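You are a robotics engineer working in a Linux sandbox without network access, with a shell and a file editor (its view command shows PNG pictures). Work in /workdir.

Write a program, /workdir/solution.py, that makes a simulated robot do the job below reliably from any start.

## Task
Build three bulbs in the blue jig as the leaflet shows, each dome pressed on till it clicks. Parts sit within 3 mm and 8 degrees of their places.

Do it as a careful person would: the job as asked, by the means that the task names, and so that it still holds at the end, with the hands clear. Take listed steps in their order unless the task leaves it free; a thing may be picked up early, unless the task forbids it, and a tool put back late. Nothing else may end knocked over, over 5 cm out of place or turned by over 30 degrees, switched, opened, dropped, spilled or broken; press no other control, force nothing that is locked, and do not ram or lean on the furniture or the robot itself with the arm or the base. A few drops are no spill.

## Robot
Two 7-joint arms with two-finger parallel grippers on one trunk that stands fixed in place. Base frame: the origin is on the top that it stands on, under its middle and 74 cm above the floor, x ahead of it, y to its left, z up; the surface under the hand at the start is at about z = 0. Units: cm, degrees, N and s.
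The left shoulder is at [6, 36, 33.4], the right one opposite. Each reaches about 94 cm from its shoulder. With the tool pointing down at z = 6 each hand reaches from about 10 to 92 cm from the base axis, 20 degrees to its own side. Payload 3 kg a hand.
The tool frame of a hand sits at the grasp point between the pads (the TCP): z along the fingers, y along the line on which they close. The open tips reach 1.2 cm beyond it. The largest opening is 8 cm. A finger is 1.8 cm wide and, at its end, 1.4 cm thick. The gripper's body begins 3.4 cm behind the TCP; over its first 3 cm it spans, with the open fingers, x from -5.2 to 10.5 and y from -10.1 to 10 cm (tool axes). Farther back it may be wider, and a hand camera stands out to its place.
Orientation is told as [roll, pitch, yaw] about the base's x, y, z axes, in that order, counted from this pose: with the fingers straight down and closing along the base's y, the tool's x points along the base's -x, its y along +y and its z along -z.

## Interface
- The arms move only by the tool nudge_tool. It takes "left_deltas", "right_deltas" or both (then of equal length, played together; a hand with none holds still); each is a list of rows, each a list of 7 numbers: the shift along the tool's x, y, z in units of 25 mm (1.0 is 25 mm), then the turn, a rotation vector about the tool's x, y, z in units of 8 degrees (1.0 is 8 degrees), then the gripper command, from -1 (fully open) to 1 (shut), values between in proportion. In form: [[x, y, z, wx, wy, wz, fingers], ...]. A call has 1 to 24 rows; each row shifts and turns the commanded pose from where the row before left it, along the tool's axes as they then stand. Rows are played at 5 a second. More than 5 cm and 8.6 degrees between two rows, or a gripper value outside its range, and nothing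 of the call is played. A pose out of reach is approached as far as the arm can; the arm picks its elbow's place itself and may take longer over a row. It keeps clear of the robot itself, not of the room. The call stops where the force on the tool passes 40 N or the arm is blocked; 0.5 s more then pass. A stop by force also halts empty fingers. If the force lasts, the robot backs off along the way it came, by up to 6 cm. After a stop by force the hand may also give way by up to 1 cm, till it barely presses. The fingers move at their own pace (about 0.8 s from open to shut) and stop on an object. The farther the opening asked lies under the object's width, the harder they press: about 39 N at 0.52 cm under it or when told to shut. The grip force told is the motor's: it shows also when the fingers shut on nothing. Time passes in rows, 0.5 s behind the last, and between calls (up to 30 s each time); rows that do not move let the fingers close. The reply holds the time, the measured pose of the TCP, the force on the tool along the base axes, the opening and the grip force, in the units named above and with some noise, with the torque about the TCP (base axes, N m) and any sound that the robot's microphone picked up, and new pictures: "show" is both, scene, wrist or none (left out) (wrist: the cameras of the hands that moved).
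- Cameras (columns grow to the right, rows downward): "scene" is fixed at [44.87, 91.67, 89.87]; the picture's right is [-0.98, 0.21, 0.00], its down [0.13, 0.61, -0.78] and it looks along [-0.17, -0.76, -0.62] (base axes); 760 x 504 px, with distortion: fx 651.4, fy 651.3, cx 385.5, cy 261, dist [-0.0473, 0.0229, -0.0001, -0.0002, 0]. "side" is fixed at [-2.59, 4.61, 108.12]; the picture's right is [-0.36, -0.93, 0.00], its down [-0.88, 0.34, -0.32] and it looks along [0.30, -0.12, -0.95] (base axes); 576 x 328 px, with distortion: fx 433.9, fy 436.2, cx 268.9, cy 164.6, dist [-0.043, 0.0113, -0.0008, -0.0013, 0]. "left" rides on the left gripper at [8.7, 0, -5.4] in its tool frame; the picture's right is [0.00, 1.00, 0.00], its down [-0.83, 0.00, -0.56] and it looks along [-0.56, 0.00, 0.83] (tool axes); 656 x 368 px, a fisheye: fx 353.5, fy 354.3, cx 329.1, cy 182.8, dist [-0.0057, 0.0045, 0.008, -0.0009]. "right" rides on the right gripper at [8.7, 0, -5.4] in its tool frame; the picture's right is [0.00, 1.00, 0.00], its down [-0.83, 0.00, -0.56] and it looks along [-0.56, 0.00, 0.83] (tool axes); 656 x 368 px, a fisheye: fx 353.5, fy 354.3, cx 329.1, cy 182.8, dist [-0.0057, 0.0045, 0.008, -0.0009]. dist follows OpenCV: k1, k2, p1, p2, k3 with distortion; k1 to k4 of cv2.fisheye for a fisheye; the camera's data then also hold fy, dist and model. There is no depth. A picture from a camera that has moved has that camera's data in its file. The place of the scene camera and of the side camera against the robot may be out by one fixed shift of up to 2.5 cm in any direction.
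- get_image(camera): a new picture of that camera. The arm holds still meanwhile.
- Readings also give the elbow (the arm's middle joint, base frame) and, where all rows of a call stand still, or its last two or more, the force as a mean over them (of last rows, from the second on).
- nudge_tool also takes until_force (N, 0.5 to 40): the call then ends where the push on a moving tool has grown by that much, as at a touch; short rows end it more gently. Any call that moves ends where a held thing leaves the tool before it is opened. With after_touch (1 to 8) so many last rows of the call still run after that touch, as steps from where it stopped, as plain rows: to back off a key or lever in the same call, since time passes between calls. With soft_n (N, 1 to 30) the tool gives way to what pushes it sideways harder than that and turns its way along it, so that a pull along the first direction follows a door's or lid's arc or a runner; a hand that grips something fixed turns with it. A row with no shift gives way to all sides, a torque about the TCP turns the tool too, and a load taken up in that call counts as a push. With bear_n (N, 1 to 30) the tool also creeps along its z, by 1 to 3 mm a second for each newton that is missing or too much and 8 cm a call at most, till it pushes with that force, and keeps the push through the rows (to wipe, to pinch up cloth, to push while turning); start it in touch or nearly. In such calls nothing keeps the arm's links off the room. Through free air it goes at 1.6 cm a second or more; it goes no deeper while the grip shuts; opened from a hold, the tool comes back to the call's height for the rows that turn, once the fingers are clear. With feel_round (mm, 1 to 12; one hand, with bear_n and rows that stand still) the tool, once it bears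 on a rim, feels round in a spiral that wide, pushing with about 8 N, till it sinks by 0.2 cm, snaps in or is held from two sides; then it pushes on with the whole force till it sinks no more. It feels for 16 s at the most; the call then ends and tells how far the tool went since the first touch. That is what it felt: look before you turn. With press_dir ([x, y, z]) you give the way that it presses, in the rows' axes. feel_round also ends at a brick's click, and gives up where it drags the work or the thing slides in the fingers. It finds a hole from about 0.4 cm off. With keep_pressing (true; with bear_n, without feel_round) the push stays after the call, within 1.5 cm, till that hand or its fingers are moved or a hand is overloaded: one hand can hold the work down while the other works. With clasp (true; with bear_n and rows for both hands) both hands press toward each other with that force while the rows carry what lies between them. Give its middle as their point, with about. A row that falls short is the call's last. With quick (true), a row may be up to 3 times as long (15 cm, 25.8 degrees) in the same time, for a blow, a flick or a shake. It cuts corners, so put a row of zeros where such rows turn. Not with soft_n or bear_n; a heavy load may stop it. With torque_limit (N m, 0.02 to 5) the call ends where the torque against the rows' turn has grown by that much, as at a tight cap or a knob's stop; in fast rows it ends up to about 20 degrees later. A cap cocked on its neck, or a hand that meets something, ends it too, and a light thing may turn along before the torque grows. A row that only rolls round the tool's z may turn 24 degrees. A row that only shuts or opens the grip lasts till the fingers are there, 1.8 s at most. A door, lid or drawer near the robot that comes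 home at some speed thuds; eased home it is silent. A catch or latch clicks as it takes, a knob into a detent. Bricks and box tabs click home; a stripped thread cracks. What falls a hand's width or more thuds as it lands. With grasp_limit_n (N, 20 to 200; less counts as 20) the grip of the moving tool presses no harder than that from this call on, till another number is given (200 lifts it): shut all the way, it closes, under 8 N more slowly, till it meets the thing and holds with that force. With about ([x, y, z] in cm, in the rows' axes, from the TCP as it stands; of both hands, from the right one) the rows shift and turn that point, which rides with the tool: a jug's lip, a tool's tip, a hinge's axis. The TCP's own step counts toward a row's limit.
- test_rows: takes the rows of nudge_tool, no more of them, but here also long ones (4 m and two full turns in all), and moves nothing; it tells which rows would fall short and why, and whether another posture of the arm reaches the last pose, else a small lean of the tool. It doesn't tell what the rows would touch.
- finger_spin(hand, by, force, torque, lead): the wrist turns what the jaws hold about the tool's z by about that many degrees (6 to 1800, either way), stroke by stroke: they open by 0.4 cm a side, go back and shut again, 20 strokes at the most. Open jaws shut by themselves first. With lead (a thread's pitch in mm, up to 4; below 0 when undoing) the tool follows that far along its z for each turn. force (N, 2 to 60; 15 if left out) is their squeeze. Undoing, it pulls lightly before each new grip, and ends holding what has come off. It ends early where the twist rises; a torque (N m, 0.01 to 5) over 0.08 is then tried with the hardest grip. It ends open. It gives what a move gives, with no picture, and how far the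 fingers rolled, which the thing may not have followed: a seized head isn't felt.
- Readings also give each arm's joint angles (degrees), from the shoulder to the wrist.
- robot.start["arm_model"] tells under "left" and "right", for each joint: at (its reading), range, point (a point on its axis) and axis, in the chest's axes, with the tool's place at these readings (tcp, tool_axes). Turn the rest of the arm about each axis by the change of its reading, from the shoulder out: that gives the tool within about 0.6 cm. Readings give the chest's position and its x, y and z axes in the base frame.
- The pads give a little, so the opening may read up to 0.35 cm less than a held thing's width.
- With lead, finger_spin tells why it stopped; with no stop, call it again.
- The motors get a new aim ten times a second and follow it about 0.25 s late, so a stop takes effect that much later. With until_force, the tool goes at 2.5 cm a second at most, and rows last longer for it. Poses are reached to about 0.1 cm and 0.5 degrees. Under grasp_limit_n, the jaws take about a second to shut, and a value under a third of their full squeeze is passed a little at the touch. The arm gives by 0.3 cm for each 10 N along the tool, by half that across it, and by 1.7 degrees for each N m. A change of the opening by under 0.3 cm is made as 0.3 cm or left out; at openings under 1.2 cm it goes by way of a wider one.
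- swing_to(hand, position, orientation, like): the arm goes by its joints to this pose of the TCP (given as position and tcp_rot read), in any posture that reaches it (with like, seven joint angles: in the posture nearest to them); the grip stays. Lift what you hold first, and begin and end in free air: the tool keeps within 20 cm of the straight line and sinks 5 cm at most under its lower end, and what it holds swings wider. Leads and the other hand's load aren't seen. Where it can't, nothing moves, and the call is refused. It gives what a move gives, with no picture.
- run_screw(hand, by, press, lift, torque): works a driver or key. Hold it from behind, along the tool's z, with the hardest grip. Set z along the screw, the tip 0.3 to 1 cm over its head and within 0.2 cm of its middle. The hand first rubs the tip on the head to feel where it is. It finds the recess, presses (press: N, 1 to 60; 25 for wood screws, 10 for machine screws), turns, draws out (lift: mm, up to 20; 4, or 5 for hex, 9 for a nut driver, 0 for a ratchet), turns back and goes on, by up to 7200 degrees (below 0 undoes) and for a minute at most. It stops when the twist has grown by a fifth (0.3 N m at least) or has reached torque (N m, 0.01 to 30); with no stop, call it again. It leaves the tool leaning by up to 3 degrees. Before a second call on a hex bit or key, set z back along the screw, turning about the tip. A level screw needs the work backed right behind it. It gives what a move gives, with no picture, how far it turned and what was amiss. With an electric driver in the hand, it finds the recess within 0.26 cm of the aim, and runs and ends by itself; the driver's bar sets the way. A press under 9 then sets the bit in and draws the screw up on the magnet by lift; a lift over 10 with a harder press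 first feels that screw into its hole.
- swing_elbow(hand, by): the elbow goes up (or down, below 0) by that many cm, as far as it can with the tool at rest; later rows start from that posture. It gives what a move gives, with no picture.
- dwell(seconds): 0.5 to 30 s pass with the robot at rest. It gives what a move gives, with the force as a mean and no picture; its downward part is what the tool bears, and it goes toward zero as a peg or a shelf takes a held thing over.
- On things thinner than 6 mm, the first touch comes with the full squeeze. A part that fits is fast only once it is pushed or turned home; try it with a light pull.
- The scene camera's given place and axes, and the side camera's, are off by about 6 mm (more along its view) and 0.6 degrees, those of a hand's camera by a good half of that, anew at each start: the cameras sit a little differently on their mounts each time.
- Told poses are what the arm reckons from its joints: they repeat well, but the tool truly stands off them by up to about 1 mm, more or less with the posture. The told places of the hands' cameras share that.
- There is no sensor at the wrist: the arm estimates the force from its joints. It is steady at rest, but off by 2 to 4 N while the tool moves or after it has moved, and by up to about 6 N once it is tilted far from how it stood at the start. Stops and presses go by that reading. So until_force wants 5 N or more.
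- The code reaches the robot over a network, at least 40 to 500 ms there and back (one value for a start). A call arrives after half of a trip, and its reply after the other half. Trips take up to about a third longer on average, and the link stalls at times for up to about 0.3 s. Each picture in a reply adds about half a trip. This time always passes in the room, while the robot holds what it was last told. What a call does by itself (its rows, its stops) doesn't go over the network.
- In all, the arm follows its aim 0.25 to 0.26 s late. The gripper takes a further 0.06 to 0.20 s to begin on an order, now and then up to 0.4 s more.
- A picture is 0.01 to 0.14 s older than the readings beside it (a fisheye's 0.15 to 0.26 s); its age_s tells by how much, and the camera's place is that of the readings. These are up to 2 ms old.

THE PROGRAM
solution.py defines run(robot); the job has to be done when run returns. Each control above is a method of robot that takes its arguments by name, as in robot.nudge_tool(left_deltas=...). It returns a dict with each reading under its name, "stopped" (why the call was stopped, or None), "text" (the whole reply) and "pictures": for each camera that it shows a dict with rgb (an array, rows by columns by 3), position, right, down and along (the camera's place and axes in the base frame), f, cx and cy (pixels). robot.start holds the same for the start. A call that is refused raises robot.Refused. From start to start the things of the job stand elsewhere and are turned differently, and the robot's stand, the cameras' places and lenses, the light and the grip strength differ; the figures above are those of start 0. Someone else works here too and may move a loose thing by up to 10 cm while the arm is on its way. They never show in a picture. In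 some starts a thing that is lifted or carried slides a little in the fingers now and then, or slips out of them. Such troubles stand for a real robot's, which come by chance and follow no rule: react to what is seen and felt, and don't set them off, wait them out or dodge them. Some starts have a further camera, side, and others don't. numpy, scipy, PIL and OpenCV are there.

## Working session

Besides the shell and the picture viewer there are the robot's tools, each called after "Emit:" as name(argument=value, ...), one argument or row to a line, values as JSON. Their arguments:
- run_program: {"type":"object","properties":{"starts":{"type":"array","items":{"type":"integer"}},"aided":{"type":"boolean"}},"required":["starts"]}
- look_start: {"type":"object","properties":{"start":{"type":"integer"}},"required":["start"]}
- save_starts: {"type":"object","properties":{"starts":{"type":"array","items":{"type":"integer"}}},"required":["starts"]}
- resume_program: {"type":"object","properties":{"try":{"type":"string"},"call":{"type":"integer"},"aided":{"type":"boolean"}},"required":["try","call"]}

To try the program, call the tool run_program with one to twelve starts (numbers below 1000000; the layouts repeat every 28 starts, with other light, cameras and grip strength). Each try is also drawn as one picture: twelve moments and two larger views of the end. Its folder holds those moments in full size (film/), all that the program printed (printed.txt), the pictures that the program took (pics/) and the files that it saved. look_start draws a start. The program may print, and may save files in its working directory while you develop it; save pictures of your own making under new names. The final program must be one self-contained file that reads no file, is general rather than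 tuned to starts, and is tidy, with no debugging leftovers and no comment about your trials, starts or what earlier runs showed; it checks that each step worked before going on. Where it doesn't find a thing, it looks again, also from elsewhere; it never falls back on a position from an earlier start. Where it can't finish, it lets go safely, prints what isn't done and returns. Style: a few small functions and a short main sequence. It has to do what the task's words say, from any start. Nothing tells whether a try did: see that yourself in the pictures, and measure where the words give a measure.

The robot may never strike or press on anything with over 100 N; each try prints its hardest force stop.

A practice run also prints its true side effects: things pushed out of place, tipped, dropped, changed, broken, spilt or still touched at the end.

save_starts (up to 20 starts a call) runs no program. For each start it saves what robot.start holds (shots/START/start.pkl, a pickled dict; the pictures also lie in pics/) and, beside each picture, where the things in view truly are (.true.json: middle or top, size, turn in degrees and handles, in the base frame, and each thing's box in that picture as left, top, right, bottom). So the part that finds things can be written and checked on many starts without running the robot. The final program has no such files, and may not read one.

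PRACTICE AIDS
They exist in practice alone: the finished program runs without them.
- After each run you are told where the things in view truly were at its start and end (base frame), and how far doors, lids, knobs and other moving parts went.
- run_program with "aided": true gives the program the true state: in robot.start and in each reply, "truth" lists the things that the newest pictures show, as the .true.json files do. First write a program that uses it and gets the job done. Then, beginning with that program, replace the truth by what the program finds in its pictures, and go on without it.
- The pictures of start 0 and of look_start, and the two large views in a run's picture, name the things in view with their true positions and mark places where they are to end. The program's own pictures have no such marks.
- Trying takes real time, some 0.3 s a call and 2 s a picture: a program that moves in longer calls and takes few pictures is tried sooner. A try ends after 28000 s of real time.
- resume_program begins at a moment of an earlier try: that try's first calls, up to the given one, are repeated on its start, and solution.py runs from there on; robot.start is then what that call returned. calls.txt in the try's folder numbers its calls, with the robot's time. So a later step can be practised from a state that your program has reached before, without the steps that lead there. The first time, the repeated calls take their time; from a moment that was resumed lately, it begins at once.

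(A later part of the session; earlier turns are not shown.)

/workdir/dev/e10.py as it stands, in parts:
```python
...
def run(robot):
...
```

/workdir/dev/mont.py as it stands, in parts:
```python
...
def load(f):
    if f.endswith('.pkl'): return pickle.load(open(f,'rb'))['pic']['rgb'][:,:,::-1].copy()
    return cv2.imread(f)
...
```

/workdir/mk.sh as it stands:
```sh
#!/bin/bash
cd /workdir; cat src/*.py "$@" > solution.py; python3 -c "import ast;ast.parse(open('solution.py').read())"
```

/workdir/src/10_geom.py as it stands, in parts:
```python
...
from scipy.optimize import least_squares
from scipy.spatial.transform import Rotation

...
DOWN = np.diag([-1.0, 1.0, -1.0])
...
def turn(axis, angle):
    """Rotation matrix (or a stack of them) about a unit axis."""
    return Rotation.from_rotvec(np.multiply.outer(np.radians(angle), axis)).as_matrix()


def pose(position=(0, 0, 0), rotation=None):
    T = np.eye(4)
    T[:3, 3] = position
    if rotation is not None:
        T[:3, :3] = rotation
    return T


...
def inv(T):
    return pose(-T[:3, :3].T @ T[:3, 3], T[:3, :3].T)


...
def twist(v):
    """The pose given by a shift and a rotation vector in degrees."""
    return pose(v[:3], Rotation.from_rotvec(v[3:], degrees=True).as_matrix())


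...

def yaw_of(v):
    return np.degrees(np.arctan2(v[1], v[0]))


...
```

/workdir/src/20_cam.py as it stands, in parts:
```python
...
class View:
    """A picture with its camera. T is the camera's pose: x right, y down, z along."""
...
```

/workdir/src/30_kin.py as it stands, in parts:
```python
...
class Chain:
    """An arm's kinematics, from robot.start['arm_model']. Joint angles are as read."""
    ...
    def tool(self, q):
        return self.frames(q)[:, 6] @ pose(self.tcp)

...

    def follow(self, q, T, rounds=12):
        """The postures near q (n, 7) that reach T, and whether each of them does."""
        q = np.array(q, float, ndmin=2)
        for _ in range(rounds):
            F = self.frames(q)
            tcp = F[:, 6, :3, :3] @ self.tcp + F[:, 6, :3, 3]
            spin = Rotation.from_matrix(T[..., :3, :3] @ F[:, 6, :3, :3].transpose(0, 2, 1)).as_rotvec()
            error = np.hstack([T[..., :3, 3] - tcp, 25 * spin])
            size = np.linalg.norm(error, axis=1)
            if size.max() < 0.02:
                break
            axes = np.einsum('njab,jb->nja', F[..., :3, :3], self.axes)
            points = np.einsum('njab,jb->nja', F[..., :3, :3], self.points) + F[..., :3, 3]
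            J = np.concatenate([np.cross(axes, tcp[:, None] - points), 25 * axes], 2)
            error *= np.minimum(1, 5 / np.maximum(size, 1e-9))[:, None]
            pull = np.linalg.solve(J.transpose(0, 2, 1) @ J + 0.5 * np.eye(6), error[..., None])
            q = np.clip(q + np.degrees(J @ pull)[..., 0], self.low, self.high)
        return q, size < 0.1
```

```bash
cd /workdir; python3 - <<'EOF'
s=open('src/10_geom.py').read()
s=s.replace("from scipy.spatial.transform","from scipy.sparse.csgraph import dijkstra\nfrom scipy.spatial.transform")
s=s.replace('''def yaw_of(v):''','''def pointing(yaw, lean=0.0):
    """The tool's axes, fingers down and camera behind as seen along yaw, the tips leaning toward the camera."""
    return turn(Z, yaw) @ DOWN @ turn(Y, lean)


def yaw_of(v):''')
open('src/10_geom.py','w').write(s)
s=open('src/30_kin.py').read()
s=s.replace('''    def follow(self, q, T, rounds=12):
        """The postures near q (n, 7) that reach T, and whether each of them does."""''','''    def follow(self, q, T, lever=25.0, slack=1.0):
        """The postures near q (n, 7) that come nearest to T, and whether each of them gets there."""''')
s=s.replace("for _ in range(rounds):","for _ in range(15):").replace("25 * spin","lever * spin").replace("25 * axes","lever * axes")
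s=s.replace("self.low, self.high)\n        return q, size","self.low + slack, self.high - slack)\n        return q, size")
open('src/30_kin.py','w').write(s)
EOF
tail -22 src/35_solids.py
cat > dev/mock.py <<'EOF'
# kinematic stand-in for the robot
class Mock:
    class Refused(Exception): pass
    def __init__(s, n):
        s.start = pickle.load(open(f'/workdir/shots/{n % 28}/start.pkl', 'rb'))
        s.C = {h: Chain(s.start['arm_model'][h], np.array(s.start['chest position'])) for h in ('left', 'right')}
        s.q = {h: np.array(s.start[h + '_joint angles']) for h in s.C}
        s.w = {h: 8.0 for h in s.C}; s.clock = 0; s.log = []
        s.cam = {h: inv(s.C[h].tool(s.q[h])[0]) @ View(s.start['pictures'][h]).told for h in s.C}
    def reply(s, dt=1):
        s.clock += dt
        r = {'stopped': None, 'clock': s.clock, 'text': '', 'pictures': {}}
        for h in s.C:
            T = s.C[h].tool(s.q[h])[0]
            r.update({h + '_position': T[:3, 3].tolist(), h + '_tcp_rot': Rotation.from_matrix(T[:3, :3] @ DOWN).as_euler('xyz', True).tolist(),
                      h + '_joint angles': s.q[h].tolist(), h + '_width': s.w[h], h + '_ft_force': [0, 0, 0]})
        return r
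    def swing_to(s, hand, position, orientation, like):
        T = pose(position, Rotation.from_euler('xyz', orientation, True).as_matrix() @ DOWN)
        q, ok = s.C[hand].follow(like, T)
        if not ok[0]: raise s.Refused('mock')
        dt = 1.3 + np.abs(q[0] - s.q[hand]).max() / 50
        s.q[hand] = q[0]; s.log.append('swing'); return s.reply(dt)
    def nudge_tool(s, left_deltas=None, right_deltas=None, **kw):
        for h, rows in (('left', left_deltas), ('right', right_deltas)):
            if rows is None: continue
            T = s.C[h].tool(s.q[h])[0]
            for r in rows:
                r = np.array(r); assert np.linalg.norm(r[:3]) <= 2.001 and np.linalg.norm(r[3:6]) * 8 <= 8.6
                T = T @ twist(np.r_[r[:3] * 2.5, r[3:6] * 8]); s.q[h] = s.C[h].follow(s.q[h], T)[0][0]; s.w[h] = 4 - 4 * r[6]
        s.log.append('nudge'); return s.reply(0.6 + 0.2 * len(rows or left_deltas))
    def dwell(s, seconds): return s.reply(seconds)
    def get_image(s, camera):
        r = s.reply(0.1); T = s.C[camera].tool(s.q[camera])[0] @ s.cam[camera]; s.log.append('pic')
        r['pictures'] = {camera: dict(s.start['pictures'][camera], position=T[:3, 3], right=T[:3, 0], down=T[:3, 1], along=T[:3, 2])}
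        return r
EOF
cat > dev/t_mock.py <<'EOF'
exec(open('/workdir/dev/lib.py').read()); exec(open('/workdir/dev/mock.py').read()); exec(open(sys.argv[1]).read())
os.chdir('/tmp')
for n in map(int, sys.argv[2:]): print('start', n); run(Mock(n))
EOF
python3 dev/t_mock.py dev/e10.py 0 2 6
```

```text
# Balls round the links of the stretched arm: link, place from the shoulder, radius.
LINK_BALLS = np.array([
    [0, 0, 0, -15, 6], [0, 0, 0, -8, 6.3], [0, 0, 0, 0, 6.3], [0, 0, 7, 0, 6], [0, 0, -7, 0, 6],
    [1, 0, 0, 8, 6.5], [1, 0, 0, 15, 6], [2, 0, 0, 21, 6], [2, 3, 0, 27, 6],
    [2, 8.25, 5.5, 31.6, 5.8], [2, 8.25, -5.5, 31.6, 5.8], [3, 4, 0, 37, 6], [3, 0, 0, 42, 5.7],
    [4, 0, 0, 48, 5.5], [4, 0, 0, 55, 6], [4, 0, 5, 62, 4], [4, 0, -5, 62, 4],
    [4, 0, 6, 70, 5.3], [4, 0, -6, 70, 5.3], [4, 0, 0, 70, 5.3],
    [5, -8.8, 0, 68, 4.8], [5, -8.8, 0, 73, 4.8]], float)

def apart(balls, others):
    """The least gap between each set of balls (n, a, 4) and the others (n or 1, b, 4)."""
    offsets = balls[:, :, None, :3] - others[:, None, :, :3]
    return (np.sqrt((offsets ** 2).sum(-1)) - balls[:, :, None, 3] - others[:, None, :, 3]).min((1, 2))


def level(height):
    return box(pose(), (-30, 120), (-200, 200), (-20, height))


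WALL = box(pose(), (74, 120), (-200, 200), (0, 150))
MAST = [drum(pose(), 5.3, (0, 6)), box(pose(), (-12, 7.6), (-3.4, 3.4), (5, 11)),
        box(pose([0, 0, 10], turn(Y, -10)), (-7, 1), (-2.5, 2.5), (0, 110))]
start 0
[27.  66.  44.8] [ 27.  -66.1  44.8]
[30, -20, 0] right 0.5 [ 14.  -18.7  16.9 117.3   2.6 114.9  -5. ] [ 33.5 -17.7  45.7] 1 0.0 0.0 10.072427847898789
jig y -44.5
[18, -80.5, 0] right 0.5 [-80.1  14.8   5.9  97.7  -1.  101.8   1. ] [ 19.1 -84.5  32.7] 2 0.0 0.0 14.747704894216602
[40, -80.5, 0] right 0.2 [-54.8  36.2   3.4  64.9  -1.5 113.3   1. ] [ 42.6 -83.8  32.7] 1 0.0 0.0 16.805157133653914
[18, -44.5, 0] right 0.5 [-33.5 -42.6  -1.6 155.6  -0.5 101.2   1. ] [ 21.4 -46.9  32.7] 1 0.0 0.0 20.019841611160704
[40, -44.5, 0] right 0.3 [  2.9  -4.5 -16.5 122.3  -0.8  96.3   1. ] [ 44.1 -45.5  32.7] 1 0.0 0.0 22.180464047644282
[18, -8.5, 0] right 0.4 [ 72.2 -13.   -5.4 131.7  -0.7  95.5   1. ] [19.7 -4.7 32.7] 1 0.0 0.0 24.96622951110406
[40, -8.5, 0] right 0.3 [ 31.7  10.6   7.8 103.6  -1.  100.2   1. ] [43.3 -5.9 32.7] 1 0.0 0.0 27.175222452719137
start 2
[27.  66.1 44.8] [ 27.  -66.   44.8]
[30, -20, 0] right 0.5 [ 14.  -18.7  16.8 117.2   2.5 114.9  -5. ] [ 33.5 -17.7  45.8] 1 0.0 0.0 9.463809590071117
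jig y 38.5
[18, 2.5, 0] right 0.3 [ 56.6   4.8  16.6 111.3  -0.9  98.3   1. ] [19.2  6.5 32.8] 1 0.0 0.0 11.71573106442486
[40, 2.5, 0] right 0.2 [ 45.4  25.1   4.   82.5  -1.2 106.7   1. ] [42.8  5.7 32.8] 1 0.0 0.0 13.692209504750975
[18, 38.5, 0] left 0.2 [-10.4 -48.3  -1.  158.7  -0.2 103.7   1. ] [22.1 39.2 32.8] 1 0.0 0.0 20.68670649857678
[40, 38.5, 0] left 0.3 [  6.4  -6.2 -10.1 124.2  -0.6  96.1   1. ] [44.2 38.7 32.8] 1 0.0 0.0 22.92830342443847
[18, 74.5, 0] left 0.6 [-87.    4.6  14.9 111.4  -0.7  98.3   1. ] [19.4 78.4 32.8] 1 0.0 0.0 26.195395767993116
[40, 74.5, 0] left 0.2 [-51.2  24.9   3.5  82.7  -1.  106.7   1. ] [42.9 77.5 32.8] 1 0.0 0.0 28.31072005769386
start 6
[27.1 66.  44.7] [ 27.  -66.   44.8]
[30, -20, 0] right 0.5 [ 14.6 -18.7  16.2 117.3   2.4 114.9  -5. ] [ 33.6 -17.8  45.8] 1 0.0 0.0 12.476780646160064
jig y 39.5
[18, 3.5, 0] right 0.4 [ 59.7   6.4  13.9 109.3  -1.1  98.8   1. ] [19.3  7.5 32.8] 1 0.0 0.0 14.779234241181362
[40, 3.5, 0] right 0.2 [ 45.9  26.6   4.2  80.1  -1.4 107.6   1. ] [42.8  6.6 32.8] 1 0.0 0.0 16.762325331377184
[18, 39.5, 0] left 0.2 [-14.7 -47.5  -1.4 158.4  -0.5 103.3   1. ] [22.1 40.7 32.7] 1 0.0 0.0 23.7009256139053
[40, 39.5, 0] left 0.3 [  6.9  -5.9 -12.4 123.9  -0.8  96.1   1. ] [44.2 39.9 32.7] 1 0.0 0.0 25.932355189895237
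[18, 75.5, 0] left 0.5 [-26.9   9.4 -48.8 109.1   4.7  99.   -5. ] [19.3 79.6 32.7] 1 0.0 0.0 28.059347417315564
[40, 75.5, 0] left 0.3 [-52.2  26.8   3.8  79.9  -1.2 107.6   1. ] [42.8 78.7 32.7] 1 0.0 0.0 30.511262718360804
```

```bash
cd /workdir; ./mk.sh dev/e10.py
```

```text
(no output)
```

Emit:
run_program(
  starts=[28,34,39,41,45,51],
  aided=true,
)

```text
start 28: the program ran to its end; ended at 33 s after 19 calls; force stops 0; side effects: none; picture: runs/011_start28/film.png
truly, at the start (base frame, cm): bulb body middle [48.7, 8.7, 3.4], turned -147.0 degrees; bulb driver middle [7.5, 7.7, 1.5], turned -10.0 degrees; diode plate middle [20.5, -26.7, 0.7], turned -174.0 degrees; bulb body middle [22.2, 26.7, 4.0], turned 54.0 degrees; bulb driver middle [29.5, 19.6, 2.1], turned 80.0 degrees; diode plate middle [19.6, -49.1, 0.7], turned -68.0 degrees; bulb body middle [19.4, -9.3, 3.4], turned -141.0 degrees; bulb driver middle [25.8, 13.8, 2.1], turned 21.0 degrees; diode plate middle [15.1, -62.6, 0.7], turned 139.0 degrees; opal dome middle [33.4, -32.1, 2.1], turned -107.0 degrees; opal dome middle [42.2, -12.7, 2.1], turned -163.0 degrees; opal dome middle [34.9, -53.4, 2.1], turned -72.0 degrees; leaflet middle [59.6, -18.6, 13.3], turned -92.0 degrees
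truly, at the end (base frame, cm): bulb body middle [48.7, 8.7, 3.4], turned -147.0 degrees; bulb driver middle [7.5, 7.7, 1.5], turned -10.0 degrees; diode plate middle [20.5, -26.7, 0.7], turned -174.0 degrees; bulb body middle [22.2, 26.7, 4.0], turned 54.0 degrees; bulb driver middle [29.5, 19.6, 2.1], turned 80.0 degrees; diode plate middle [19.6, -49.1, 0.7], turned -68.0 degrees; bulb body middle [19.4, -9.3, 3.4], turned -141.0 degrees; bulb driver middle [25.8, 13.8, 2.1], turned 21.0 degrees; diode plate middle [15.1, -62.6, 0.7], turned 139.0 degrees; opal dome middle [33.4, -32.1, 2.1], turned -107.0 degrees; opal dome middle [42.2, -12.7, 2.1], turned -163.0 degrees; opal dome middle [34.9, -53.4, 2.1], turned -72.0 degrees; scrap tray middle [32.2, 46.0, 1.5], turned -90.0 degrees
[27.  66.  44.8] [ 26.9 -66.   44.8]
[30, -20, 0] right 0.5 [ 13.7 -18.8  17.2 117.2   2.7 114.9  -5. ] [ 33.4 -17.6  45.8] 1 0.0 0.0 11.1
jig y -13.0
[18, -49.0, 0] right 0.3 [-45.3 -36.2  -1.6 151.4  -0.4  98.9   1. ] [ 20.9 -52.   32.8] 1 0.0 0.0 14.1
[40, -49.0, 0] right 0.5 [  9.9  -2.4 -30.3 119.6  -0.7  96.7   1. ] [ 44.  -50.4  32.8] 1 0.0 0.0 16.9
[18, -13.0, 0] right 0.3 [ 65.9 -20.2  -3.1 138.7  -0.6  95.7   1. ] [19.9 -9.2 32.8] 1 0.0 0.0 19.8
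[40, -13.0, 0] right 0.3 [ 22.2   6.   12.4 109.7  -0.8  98.6   1. ] [ 43.4 -10.6  32.8] 1 0.0 0.0 22.4
[18, 23.0, 0] left 0.5 [ 49.4 -36.4  -2.  151.5  -0.7  99.1   1. ] [20.8 20.  32.8] 1 1.6 0.0 29.9
[40, 23.0, 0] left 0.4 [ 52.4  -2.6 -31.1 119.7  -0.9  96.7   1. ] [43.9 21.6 32.8] 1 0.0 0.0 32.4

start 34: the program ran to its end; ended at 32 s after 20 calls; force stops 0; side effects: none; picture: runs/011_start34/film.png
truly, at the start (base frame, cm): bulb body middle [34.7, -24.6, 4.0], turned -144.0 degrees; bulb driver middle [21.9, -15.8, 2.1], turned 125.0 degrees; diode plate middle [17.1, -82.9, 0.7], turned -119.0 degrees; bulb body middle [12.7, -22.3, 3.4], turned 27.0 degrees; bulb driver middle [35.3, -46.5, 1.5], turned 53.0 degrees; diode plate middle [28.2, -76.5, 0.7], turned -6.0 degrees; bulb body middle [42.5, -41.5, 3.4], turned 72.0 degrees; bulb driver middle [34.8, -35.3, 1.5], turned 122.0 degrees; diode plate middle [35.6, -61.5, 0.7], turned -163.0 degrees; opal dome middle [17.7, -67.1, 2.1], turned -142.0 degrees; opal dome middle [45.7, -82.4, 2.1], turned 3.0 degrees; opal dome middle [33.5, -90.7, 2.1], turned 75.0 degrees; leaflet middle [61.1, -30.9, 13.3], turned -92.0 degrees
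truly, at the end (base frame, cm): bulb body middle [34.7, -24.6, 4.0], turned -144.0 degrees; bulb driver middle [21.9, -15.8, 2.1], turned 125.0 degrees; diode plate middle [17.1, -82.9, 0.7], turned -119.0 degrees; bulb body middle [12.7, -22.3, 3.4], turned 27.0 degrees; bulb driver middle [35.3, -46.5, 1.5], turned 53.0 degrees; diode plate middle [28.2, -76.5, 0.7], turned -6.0 degrees; bulb body middle [42.5, -41.5, 3.4], turned 72.0 degrees; bulb driver middle [34.8, -35.3, 1.5], turned 122.0 degrees; diode plate middle [35.6, -61.5, 0.7], turned -163.0 degrees; opal dome middle [17.7, -67.1, 2.1], turned -142.0 degrees; opal dome middle [45.7, -82.4, 2.1], turned 3.0 degrees; opal dome middle [33.5, -90.7, 2.1], turned 75.0 degrees; scrap tray middle [32.2, 16.0, 1.5], turned -90.0 degrees; leaflet middle [61.1, -30.9, 13.3], turned -92.0 degrees; frosted lens middle [29.2, 43.0, 11.2], turned -90.0 degrees; screw barrel middle [29.2, 43.0, 8.9], turned -90.0 degrees
[27.1 66.1 44.8] [ 27.  -66.   44.8]
[30, -20, 0] right 0.5 [ 14.  -18.9  16.8 117.4   2.6 114.9  -5. ] [ 33.4 -17.6  45.8] 1 0.0 0.0 12.1
jig y -43.5
[18, -79.5, 0] right 0.5 [-80.4  13.    6.4 100.3  -0.9 101.    1. ] [ 19.2 -83.5  32.8] 2 0.0 0.0 17.6
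[40, -79.5, 0] right 0.2 [-54.3  33.9   3.4  68.6  -1.4 111.8   1. ] [ 42.6 -82.8  32.8] 1 0.0 0.0 19.6
[18, -43.5, 0] right 0.5 [-30.4 -43.9  -1.4 156.4  -0.5 101.7   1. ] [ 21.6 -45.7  32.8] 1 0.0 0.0 24.0
[40, -43.5, 0] right 0.3 [  2.3  -5.  -14.3 122.8  -0.8  96.2   1. ] [ 44.1 -44.4  32.8] 1 0.0 0.0 26.3
[18, -7.5, 0] right 0.4 [ 73.4 -11.6  -5.9 130.2  -0.7  95.5   1. ] [19.6 -3.6 32.8] 1 0.0 0.0 29.4
[40, -7.5, 0] right 0.2 [ 33.5  11.6   7.  102.2  -0.9 100.5   1. ] [43.2 -4.8 32.8] 1 0.0 0.0 31.6

start 39: the program ran to its end; ended at 35 s after 20 calls; force stops 0; side effects: none; picture: runs/011_start39/film.png
truly, at the start (base frame, cm): bulb body middle [42.4, -28.9, 3.4], turned 176.0 degrees; bulb driver middle [38.3, -10.4, 0.5], turned 118.0 degrees; diode plate middle [8.6, -55.8, 0.7], turned 151.0 degrees; bulb body middle [28.4, -19.6, 4.0], turned -176.0 degrees; bulb driver middle [15.7, -44.1, 1.5], turned 50.0 degrees; diode plate middle [17.2, -52.2, 0.7], turned 16.0 degrees; bulb body middle [35.4, -58.2, 3.4], turned 27.0 degrees; bulb driver middle [16.9, -6.5, 1.5], turned 153.0 degrees; diode plate middle [37.7, -94.6, 0.7], turned -118.0 degrees; opal dome middle [42.2, -41.7, 2.1], turned -140.0 degrees; opal dome middle [18.2, -63.7, 2.1], turned -7.0 degrees; opal dome middle [7.9, -86.1, 2.1], turned 38.0 degrees; scrap tray middle [32.2, 6.0, 1.5], turned -90.0 degrees; leaflet middle [60.1, 33.0, 13.3], turned -90.0 degrees
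truly, at the end (base frame, cm): bulb body middle [42.4, -28.9, 3.4], turned 176.0 degrees; bulb driver middle [38.3, -10.4, 0.5], turned 118.0 degrees; diode plate middle [8.6, -55.8, 0.7], turned 151.0 degrees; bulb body middle [28.4, -19.6, 4.0], turned -176.0 degrees; bulb driver middle [15.7, -44.1, 1.5], turned 50.0 degrees; diode plate middle [17.2, -52.2, 0.7], turned 16.0 degrees; bulb body middle [35.4, -58.2, 3.4], turned 27.0 degrees; bulb driver middle [16.9, -6.5, 1.5], turned 153.0 degrees; diode plate middle [37.7, -94.6, 0.7], turned -118.0 degrees; opal dome middle [42.2, -41.7, 2.1], turned -140.0 degrees; opal dome middle [18.2, -63.7, 2.1], turned -7.0 degrees; opal dome middle [7.9, -86.1, 2.1], turned 38.0 degrees; scrap tray middle [32.2, 6.0, 1.5], turned -90.0 degrees; burnt module middle [25.2, 53.0, 2.0], turned -90.0 degrees
[27.  66.1 44.8] [ 27.1 -66.   44.8]
[30, -20, 0] right 0.5 [ 14.4 -18.8  16.3 117.3   2.4 114.9  -5. ] [ 33.5 -17.8  45.8] 1 0.0 0.0 13.3
jig y -53.0
[18, -89.0, 0] right 0.5 [-80.   31.7   3.8  72.   -1.5 110.5   1. ] [ 18.9 -93.1  32.8] 2 0.0 0.0 19.7
[40, -89.0, 0] right 1.1 [-47.3  35.    2.1  69.  -26.3  99.5 -47. ] [ 44.2 -88.9  32.8] 1 0.0 0.0 22.9
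[18, -53.0, 0] right 0.4 [-52.2 -29.9  -2.5 146.9  -0.8  97.3   1. ] [ 20.3 -56.4  32.8] 1 0.0 0.0 26.5
[40, -53.0, 0] right 0.7 [-21.1  -2.2 -14.2 120.1  11.3  94.3  19. ] [ 42.2 -56.5  32.8] 1 0.0 0.0 28.7
[18, -17.0, 0] right 0.4 [ 44.  -27.4  12.4 144.3   3.2  96.8  -5. ] [ 20.3 -13.5  32.8] 1 0.0 0.0 31.9
[40, -17.0, 0] right 0.5 [ -3.9   2.6  33.5 114.4  -1.   97.6   1. ] [ 43.7 -15.   32.8] 1 0.0 0.0 34.6

start 41: the program ran to its end; ended at 32 s after 20 calls; force stops 0; side effects: none; picture: runs/011_start41/film.png
truly, at the start (base frame, cm): bulb body middle [16.7, -25.8, 3.4], turned 142.0 degrees; bulb driver middle [45.1, -12.5, 1.5], turned 96.0 degrees; diode plate middle [42.1, -39.6, 0.7], turned 73.0 degrees; bulb body middle [23.0, -4.7, 4.0], turned -153.0 degrees; bulb driver middle [39.9, -8.9, 1.5], turned 46.0 degrees; diode plate middle [26.1, -72.4, 0.7], turned -161.0 degrees; bulb body middle [40.1, -16.9, 2.0], turned 61.0 degrees; bulb driver middle [42.4, -13.1, 1.5], turned 83.0 degrees; diode plate middle [36.7, -77.0, 0.7], turned -18.0 degrees; opal dome middle [39.6, -27.9, 2.1], turned -106.0 degrees; opal dome middle [19.9, -42.7, 2.1], turned 40.0 degrees; opal dome middle [34.8, -60.2, 2.1], turned 147.0 degrees; leaflet middle [59.3, -31.5, 13.3], turned -93.0 degrees
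truly, at the end (base frame, cm): bulb body middle [16.7, -25.8, 3.4], turned 142.0 degrees; bulb driver middle [45.1, -12.5, 1.5], turned 96.0 degrees; diode plate middle [42.1, -39.6, 0.7], turned 73.0 degrees; bulb body middle [23.0, -4.7, 4.0], turned -153.0 degrees; bulb driver middle [39.9, -8.9, 1.5], turned 46.0 degrees; diode plate middle [26.1, -72.4, 0.7], turned -161.0 degrees; bulb body middle [40.1, -16.9, 2.0], turned 61.0 degrees; bulb driver middle [42.4, -13.1, 1.5], turned 83.0 degrees; diode plate middle [36.7, -77.0, 0.7], turned -18.0 degrees; opal dome middle [39.6, -27.9, 2.1], turned -106.0 degrees; opal dome middle [19.9, -42.7, 2.1], turned 40.0 degrees; opal dome middle [34.8, -60.2, 2.1], turned 147.0 degrees; scrap tray middle [32.2, 21.0, 1.5], turned -90.0 degrees; screw barrel middle [29.2, 48.0, 8.9], turned -90.0 degrees; leaflet middle [59.3, -31.5, 13.3], turned -93.0 degrees
[27.  66.  44.8] [ 27.  -66.   44.8]
[30, -20, 0] right 0.5 [ 13.7 -18.7  17.1 117.2   2.6 114.8  -5. ] [ 33.5 -17.6  45.8] 1 0.0 0.0 12.0
jig y -37.5
[18, -73.5, 0] right 0.7 [-94.7   3.3  23.  113.4  -0.8  97.7   1. ] [ 19.4 -77.5  32.8] 2 0.0 0.0 17.6
[40, -73.5, 0] right 0.2 [-50.9  23.6   4.   84.8  -1.1 105.8   1. ] [ 42.9 -76.6  32.8] 1 0.0 0.0 20.1
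[18, -37.5, 0] right 0.4 [ -5.7 -48.4  -1.2 158.9  -0.4 103.6   1. ] [ 22.2 -38.   32.8] 1 0.0 0.0 23.4
[40, -37.5, 0] right 0.3 [  9.2  -6.1 -11.3 124.2  -0.7  96.    1. ] [ 44.2 -37.6  32.8] 1 0.0 0.0 25.9
[18, -1.5, 0] right 0.7 [105.4  -2.2 -34.1 119.3  -0.8  96.6   1. ] [19.3  2.5 32.8] 1 0.0 0.0 29.7
[40, -1.5, 0] right 0.2 [ 41.6  19.2   4.6  91.3  -1.  103.7   1. ] [42.9  1.6 32.8] 1 0.0 0.0 32.1

start 45: the program ran to its end; ended at 31 s after 19 calls; force stops 0; side effects: none; picture: runs/011_start45/film.png
truly, at the start (base frame, cm): bulb body middle [12.8, -1.1, 3.4], turned -117.0 degrees; bulb driver middle [16.7, 7.4, 1.5], turned 8.0 degrees; diode plate middle [12.6, -17.9, 0.7], turned 159.0 degrees; bulb body middle [34.3, 31.2, 2.0], turned 26.0 degrees; bulb driver middle [10.9, 14.1, 1.5], turned 10.0 degrees; diode plate middle [16.2, -9.8, 0.7], turned 167.0 degrees; bulb body middle [38.8, -2.3, 3.4], turned -133.0 degrees; bulb driver middle [13.4, 10.0, 1.5], turned -10.0 degrees; diode plate middle [19.0, -48.0, 0.7], turned -129.0 degrees; opal dome middle [39.0, -18.4, 2.1], turned -38.0 degrees; opal dome middle [38.8, -40.0, 2.1], turned 93.0 degrees; opal dome middle [52.2, -49.4, 2.1], turned 179.0 degrees; leaflet middle [61.5, -8.7, 13.3], turned -91.0 degrees; scrap tray middle [32.2, 46.0, 1.5], turned -90.0 degrees
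truly, at the end (base frame, cm): bulb body middle [12.8, -1.1, 3.4], turned -117.0 degrees; bulb driver middle [16.7, 7.4, 1.5], turned 8.0 degrees; diode plate middle [12.6, -17.9, 0.7], turned 159.0 degrees; bulb body middle [34.3, 31.2, 2.0], turned 26.0 degrees; bulb driver middle [10.9, 14.1, 1.5], turned 10.0 degrees; diode plate middle [16.2, -9.8, 0.7], turned 167.0 degrees; bulb body middle [38.8, -2.3, 3.4], turned -133.0 degrees; bulb driver middle [13.4, 10.0, 1.5], turned -10.0 degrees; diode plate middle [19.0, -48.0, 0.7], turned -129.0 degrees; opal dome middle [39.0, -18.4, 2.1], turned -38.0 degrees; opal dome middle [38.8, -40.0, 2.1], turned 93.0 degrees; opal dome middle [52.2, -49.4, 2.1], turned 179.0 degrees; scrap tray middle [32.2, 46.0, 1.5], turned -90.0 degrees; leaflet middle [61.5, -8.7, 13.3], turned -91.0 degrees
[27.  66.  44.8] [ 27.  -66.   44.8]
[30, -20, 0] right 0.5 [ 14.  -18.8  16.8 117.3   2.6 114.9  -5. ] [ 33.5 -17.6  45.8] 1 0.0 0.0 10.9
jig y -13.0
[18, -49.0, 0] right 0.3 [-45.3 -36.3  -1.8 151.5  -0.5  99.    1. ] [ 20.9 -52.   32.8] 1 0.0 0.0 13.6
[40, -49.0, 0] right 0.5 [ 10.3  -2.5 -30.8 119.7  -0.8  96.7   1. ] [ 43.9 -50.5  32.8] 1 0.0 0.0 16.2
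[18, -13.0, 0] right 0.3 [ 66.1 -20.3  -3.3 138.7  -0.7  95.8   1. ] [19.9 -9.3 32.8] 1 0.0 0.0 19.0
[40, -13.0, 0] right 0.3 [ 21.4   5.9  13.3 109.8  -0.9  98.6   1. ] [ 43.4 -10.6  32.8] 1 0.0 0.0 21.4
[18, 23.0, 0] left 0.5 [ 49.2 -36.3  -1.5 151.5  -0.4  99.    1. ] [20.8 19.8 32.8] 1 1.7 0.0 28.6
[40, 23.0, 0] left 0.4 [ 50.2  -2.4 -28.8 119.7  -0.7  96.7   1. ] [43.9 21.4 32.8] 1 0.0 0.0 30.6

start 51: the program ran to its end; ended at 39 s after 20 calls; force stops 0; side effects: none; picture: runs/011_start51/film.png
truly, at the start (base frame, cm): bulb body middle [41.9, 32.2, 3.4], turned 151.0 degrees; bulb driver middle [38.0, 46.5, 1.5], turned -89.0 degrees; diode plate middle [16.7, -7.2, 0.7], turned 81.0 degrees; bulb body middle [10.8, 6.4, 3.4], turned 156.0 degrees; bulb driver middle [32.6, 12.4, 0.5], turned -150.0 degrees; diode plate middle [19.2, -38.1, 0.7], turned 48.0 degrees; bulb body middle [35.3, -10.0, 2.0], turned 111.0 degrees; bulb driver middle [22.7, 3.0, 1.5], turned -116.0 degrees; diode plate middle [23.1, -22.7, 0.7], turned 180.0 degrees; opal dome middle [44.3, -10.6, 2.1], turned 152.0 degrees; opal dome middle [41.3, -26.6, 2.1], turned 7.0 degrees; opal dome middle [32.9, -40.9, 2.1], turned 69.0 degrees; leaflet middle [61.5, -9.2, 13.3], turned -92.0 degrees
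truly, at the end (base frame, cm): bulb body middle [41.9, 32.2, 3.4], turned 151.0 degrees; bulb driver middle [38.0, 46.5, 1.5], turned -89.0 degrees; diode plate middle [16.7, -7.2, 0.7], turned 81.0 degrees; bulb body middle [10.8, 6.4, 3.4], turned 156.0 degrees; bulb driver middle [32.6, 12.4, 0.5], turned -150.0 degrees; diode plate middle [19.2, -38.1, 0.7], turned 48.0 degrees; bulb body middle [35.3, -10.0, 2.0], turned 111.0 degrees; bulb driver middle [22.7, 3.0, 1.5], turned -116.0 degrees; diode plate middle [23.1, -22.7, 0.7], turned 180.0 degrees; opal dome middle [44.3, -10.6, 2.1], turned 152.0 degrees; opal dome middle [41.3, -26.6, 2.1], turned 7.0 degrees; opal dome middle [32.9, -40.9, 2.1], turned 69.0 degrees; scrap tray middle [32.2, 56.0, 1.5], turned -90.0 degrees
[27.1 66.1 44.8] [ 27.  -66.   44.8]
[30, -20, 0] right 0.5 [ 14.2 -18.8  16.6 117.3   2.5 114.9  -5. ] [ 33.5 -17.7  45.8] 1 0.0 0.0 12.0
jig y -3.0
[18, -39.0, 0] right 0.2 [-12.5 -48.   -1.4 158.6  -0.5 103.5   1. ] [ 22.  -40.   32.8] 1 0.0 0.0 15.1
[40, -39.0, 0] right 0.3 [  7.5  -6.1 -12.2 124.1  -0.8  96.1   1. ] [ 44.2 -39.4  32.8] 1 0.0 0.0 18.4
[18, -3.0, 0] right 0.5 [ 87.2  -4.5 -16.8 122.2  -0.8  96.3   1. ] [19.4  0.9 32.8] 1 0.0 0.0 22.6
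[40, -3.0, 0] right 0.3 [ 39.5  17.1   5.3  94.4  -1.1 102.8   1. ] [43.  -0.1 32.8] 1 0.0 0.0 25.9
[18, 33.0, 0] left 0.4 [ 15.6 -47.7  -1.2 158.6  -0.3 103.3   1. ] [22.1 31.9 32.7] 1 2.9 0.0 35.0
[40, 33.0, 0] left 0.3 [ 17.   -5.9 -11.5 124.1  -0.7  95.9   1. ] [44.2 32.5 32.7] 1 0.0 0.0 38.1
```

```bash
cd /workdir; ls runs | tail -6; cat runs/011*34/printed.txt; grep -h "jig y\|none\|Error" runs/011*/printed.txt
```

```text
011_start28
011_start34
011_start39
011_start41
011_start45
011_start51
[27.1 66.1 44.8] [ 27.  -66.   44.8]
[30, -20, 0] right 0.5 [ 14.  -18.9  16.8 117.4   2.6 114.9  -5. ] [ 33.4 -17.6  45.8] 1 0.0 0.0 12.1
jig y -43.5
[18, -79.5, 0] right 0.5 [-80.4  13.    6.4 100.3  -0.9 101.    1. ] [ 19.2 -83.5  32.8] 2 0.0 0.0 17.6
[40, -79.5, 0] right 0.2 [-54.3  33.9   3.4  68.6  -1.4 111.8   1. ] [ 42.6 -82.8  32.8] 1 0.0 0.0 19.6
[18, -43.5, 0] right 0.5 [-30.4 -43.9  -1.4 156.4  -0.5 101.7   1. ] [ 21.6 -45.7  32.8] 1 0.0 0.0 24.0
[40, -43.5, 0] right 0.3 [  2.3  -5.  -14.3 122.8  -0.8  96.2   1. ] [ 44.1 -44.4  32.8] 1 0.0 0.0 26.3
[18, -7.5, 0] right 0.4 [ 73.4 -11.6  -5.9 130.2  -0.7  95.5   1. ] [19.6 -3.6 32.8] 1 0.0 0.0 29.4
[40, -7.5, 0] right 0.2 [ 33.5  11.6   7.  102.2  -0.9 100.5   1. ] [43.2 -4.8 32.8] 1 0.0 0.0 31.6
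jig y -13.0
jig y -43.5
jig y -53.0
jig y -37.5
jig y -13.0
jig y -3.0
```

```bash
cd /workdir
python3 - <<'EOF'
import pickle,cv2,numpy as np,glob
rows=[]
for f in sorted(glob.glob('runs/011*/shots.pkl'))[:4]:
    S=pickle.load(open(f,'rb'))
    rows.append(np.hstack([S[i]['pic']['rgb'][::-1,::-1] for i in (0,3,4)]))
cv2.imwrite('dev/m1.png',np.vstack(rows)[...,::-1])
EOF
```

```text
(no output)
```

View /workdir/dev/m1.png

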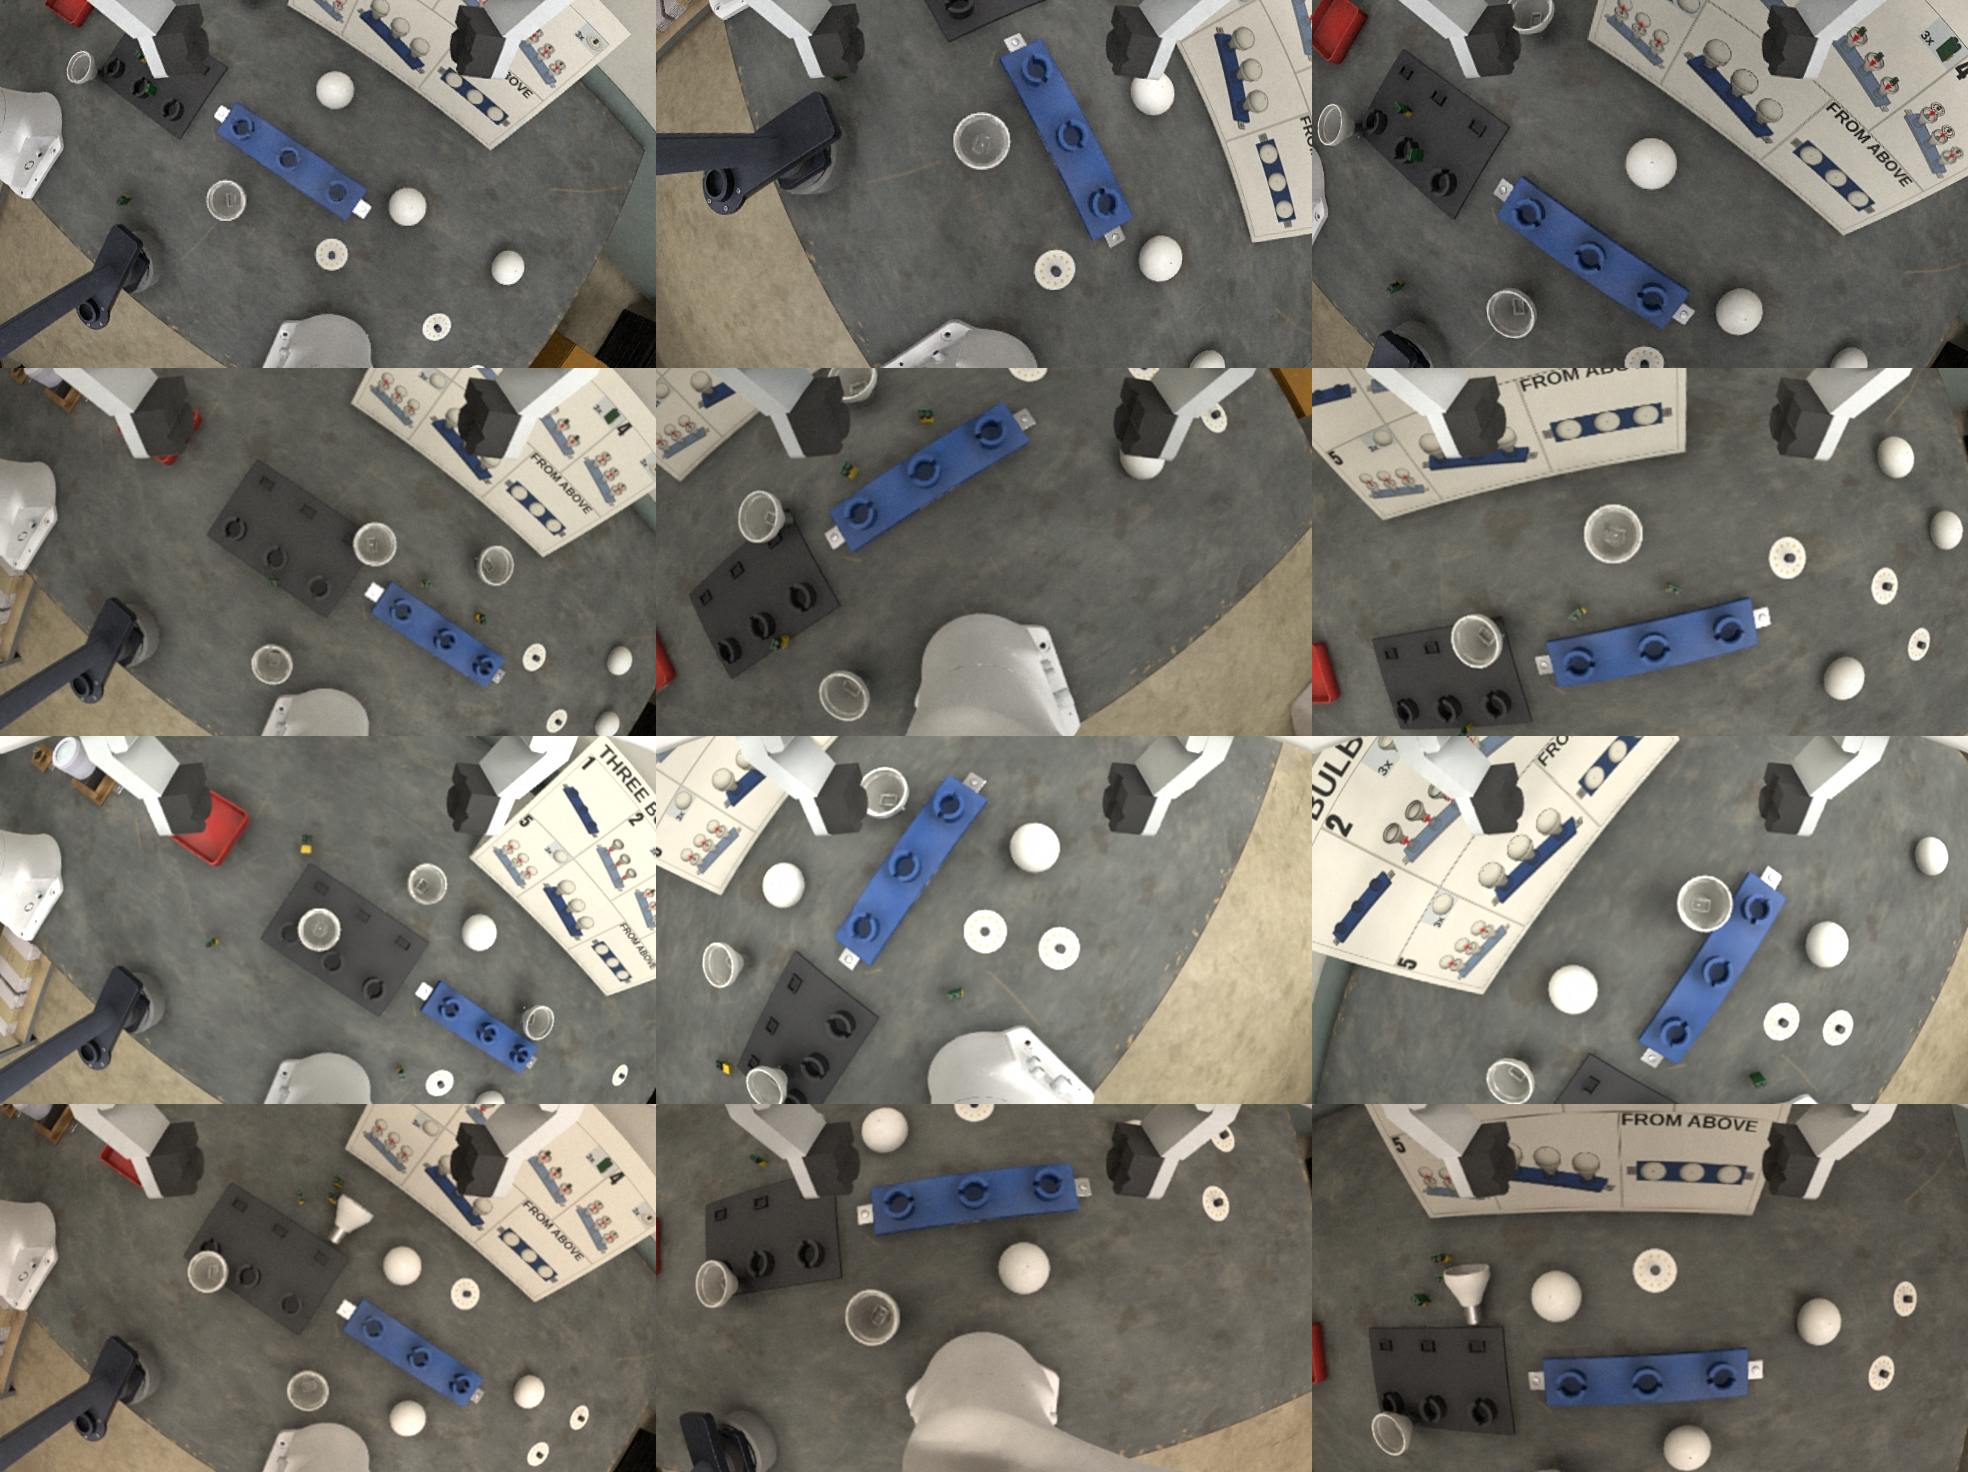

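```bash
cd /workdir; python3 - <<'EOF'
import pickle,cv2,numpy as np,glob
ims=[cv2.resize(cv2.imread(f'shots/{s}/pics/000_scene.png'),(228,152),interpolation=cv2.INTER_AREA) for s in range(28)]
cv2.imwrite('dev/m1.png',np.vstack([np.hstack(ims[i:i+7]) for i in range(0,28,7)]))
EOF
sed -i 's/^        print(point,a.name.*$//; s/^    print(L.tool.*$//' dev/e10.py; ./mk.sh dev/e10.py; python3 dev/t_mock.py dev/e10.py 0
```

```text
start 0
jig y -44.5
```

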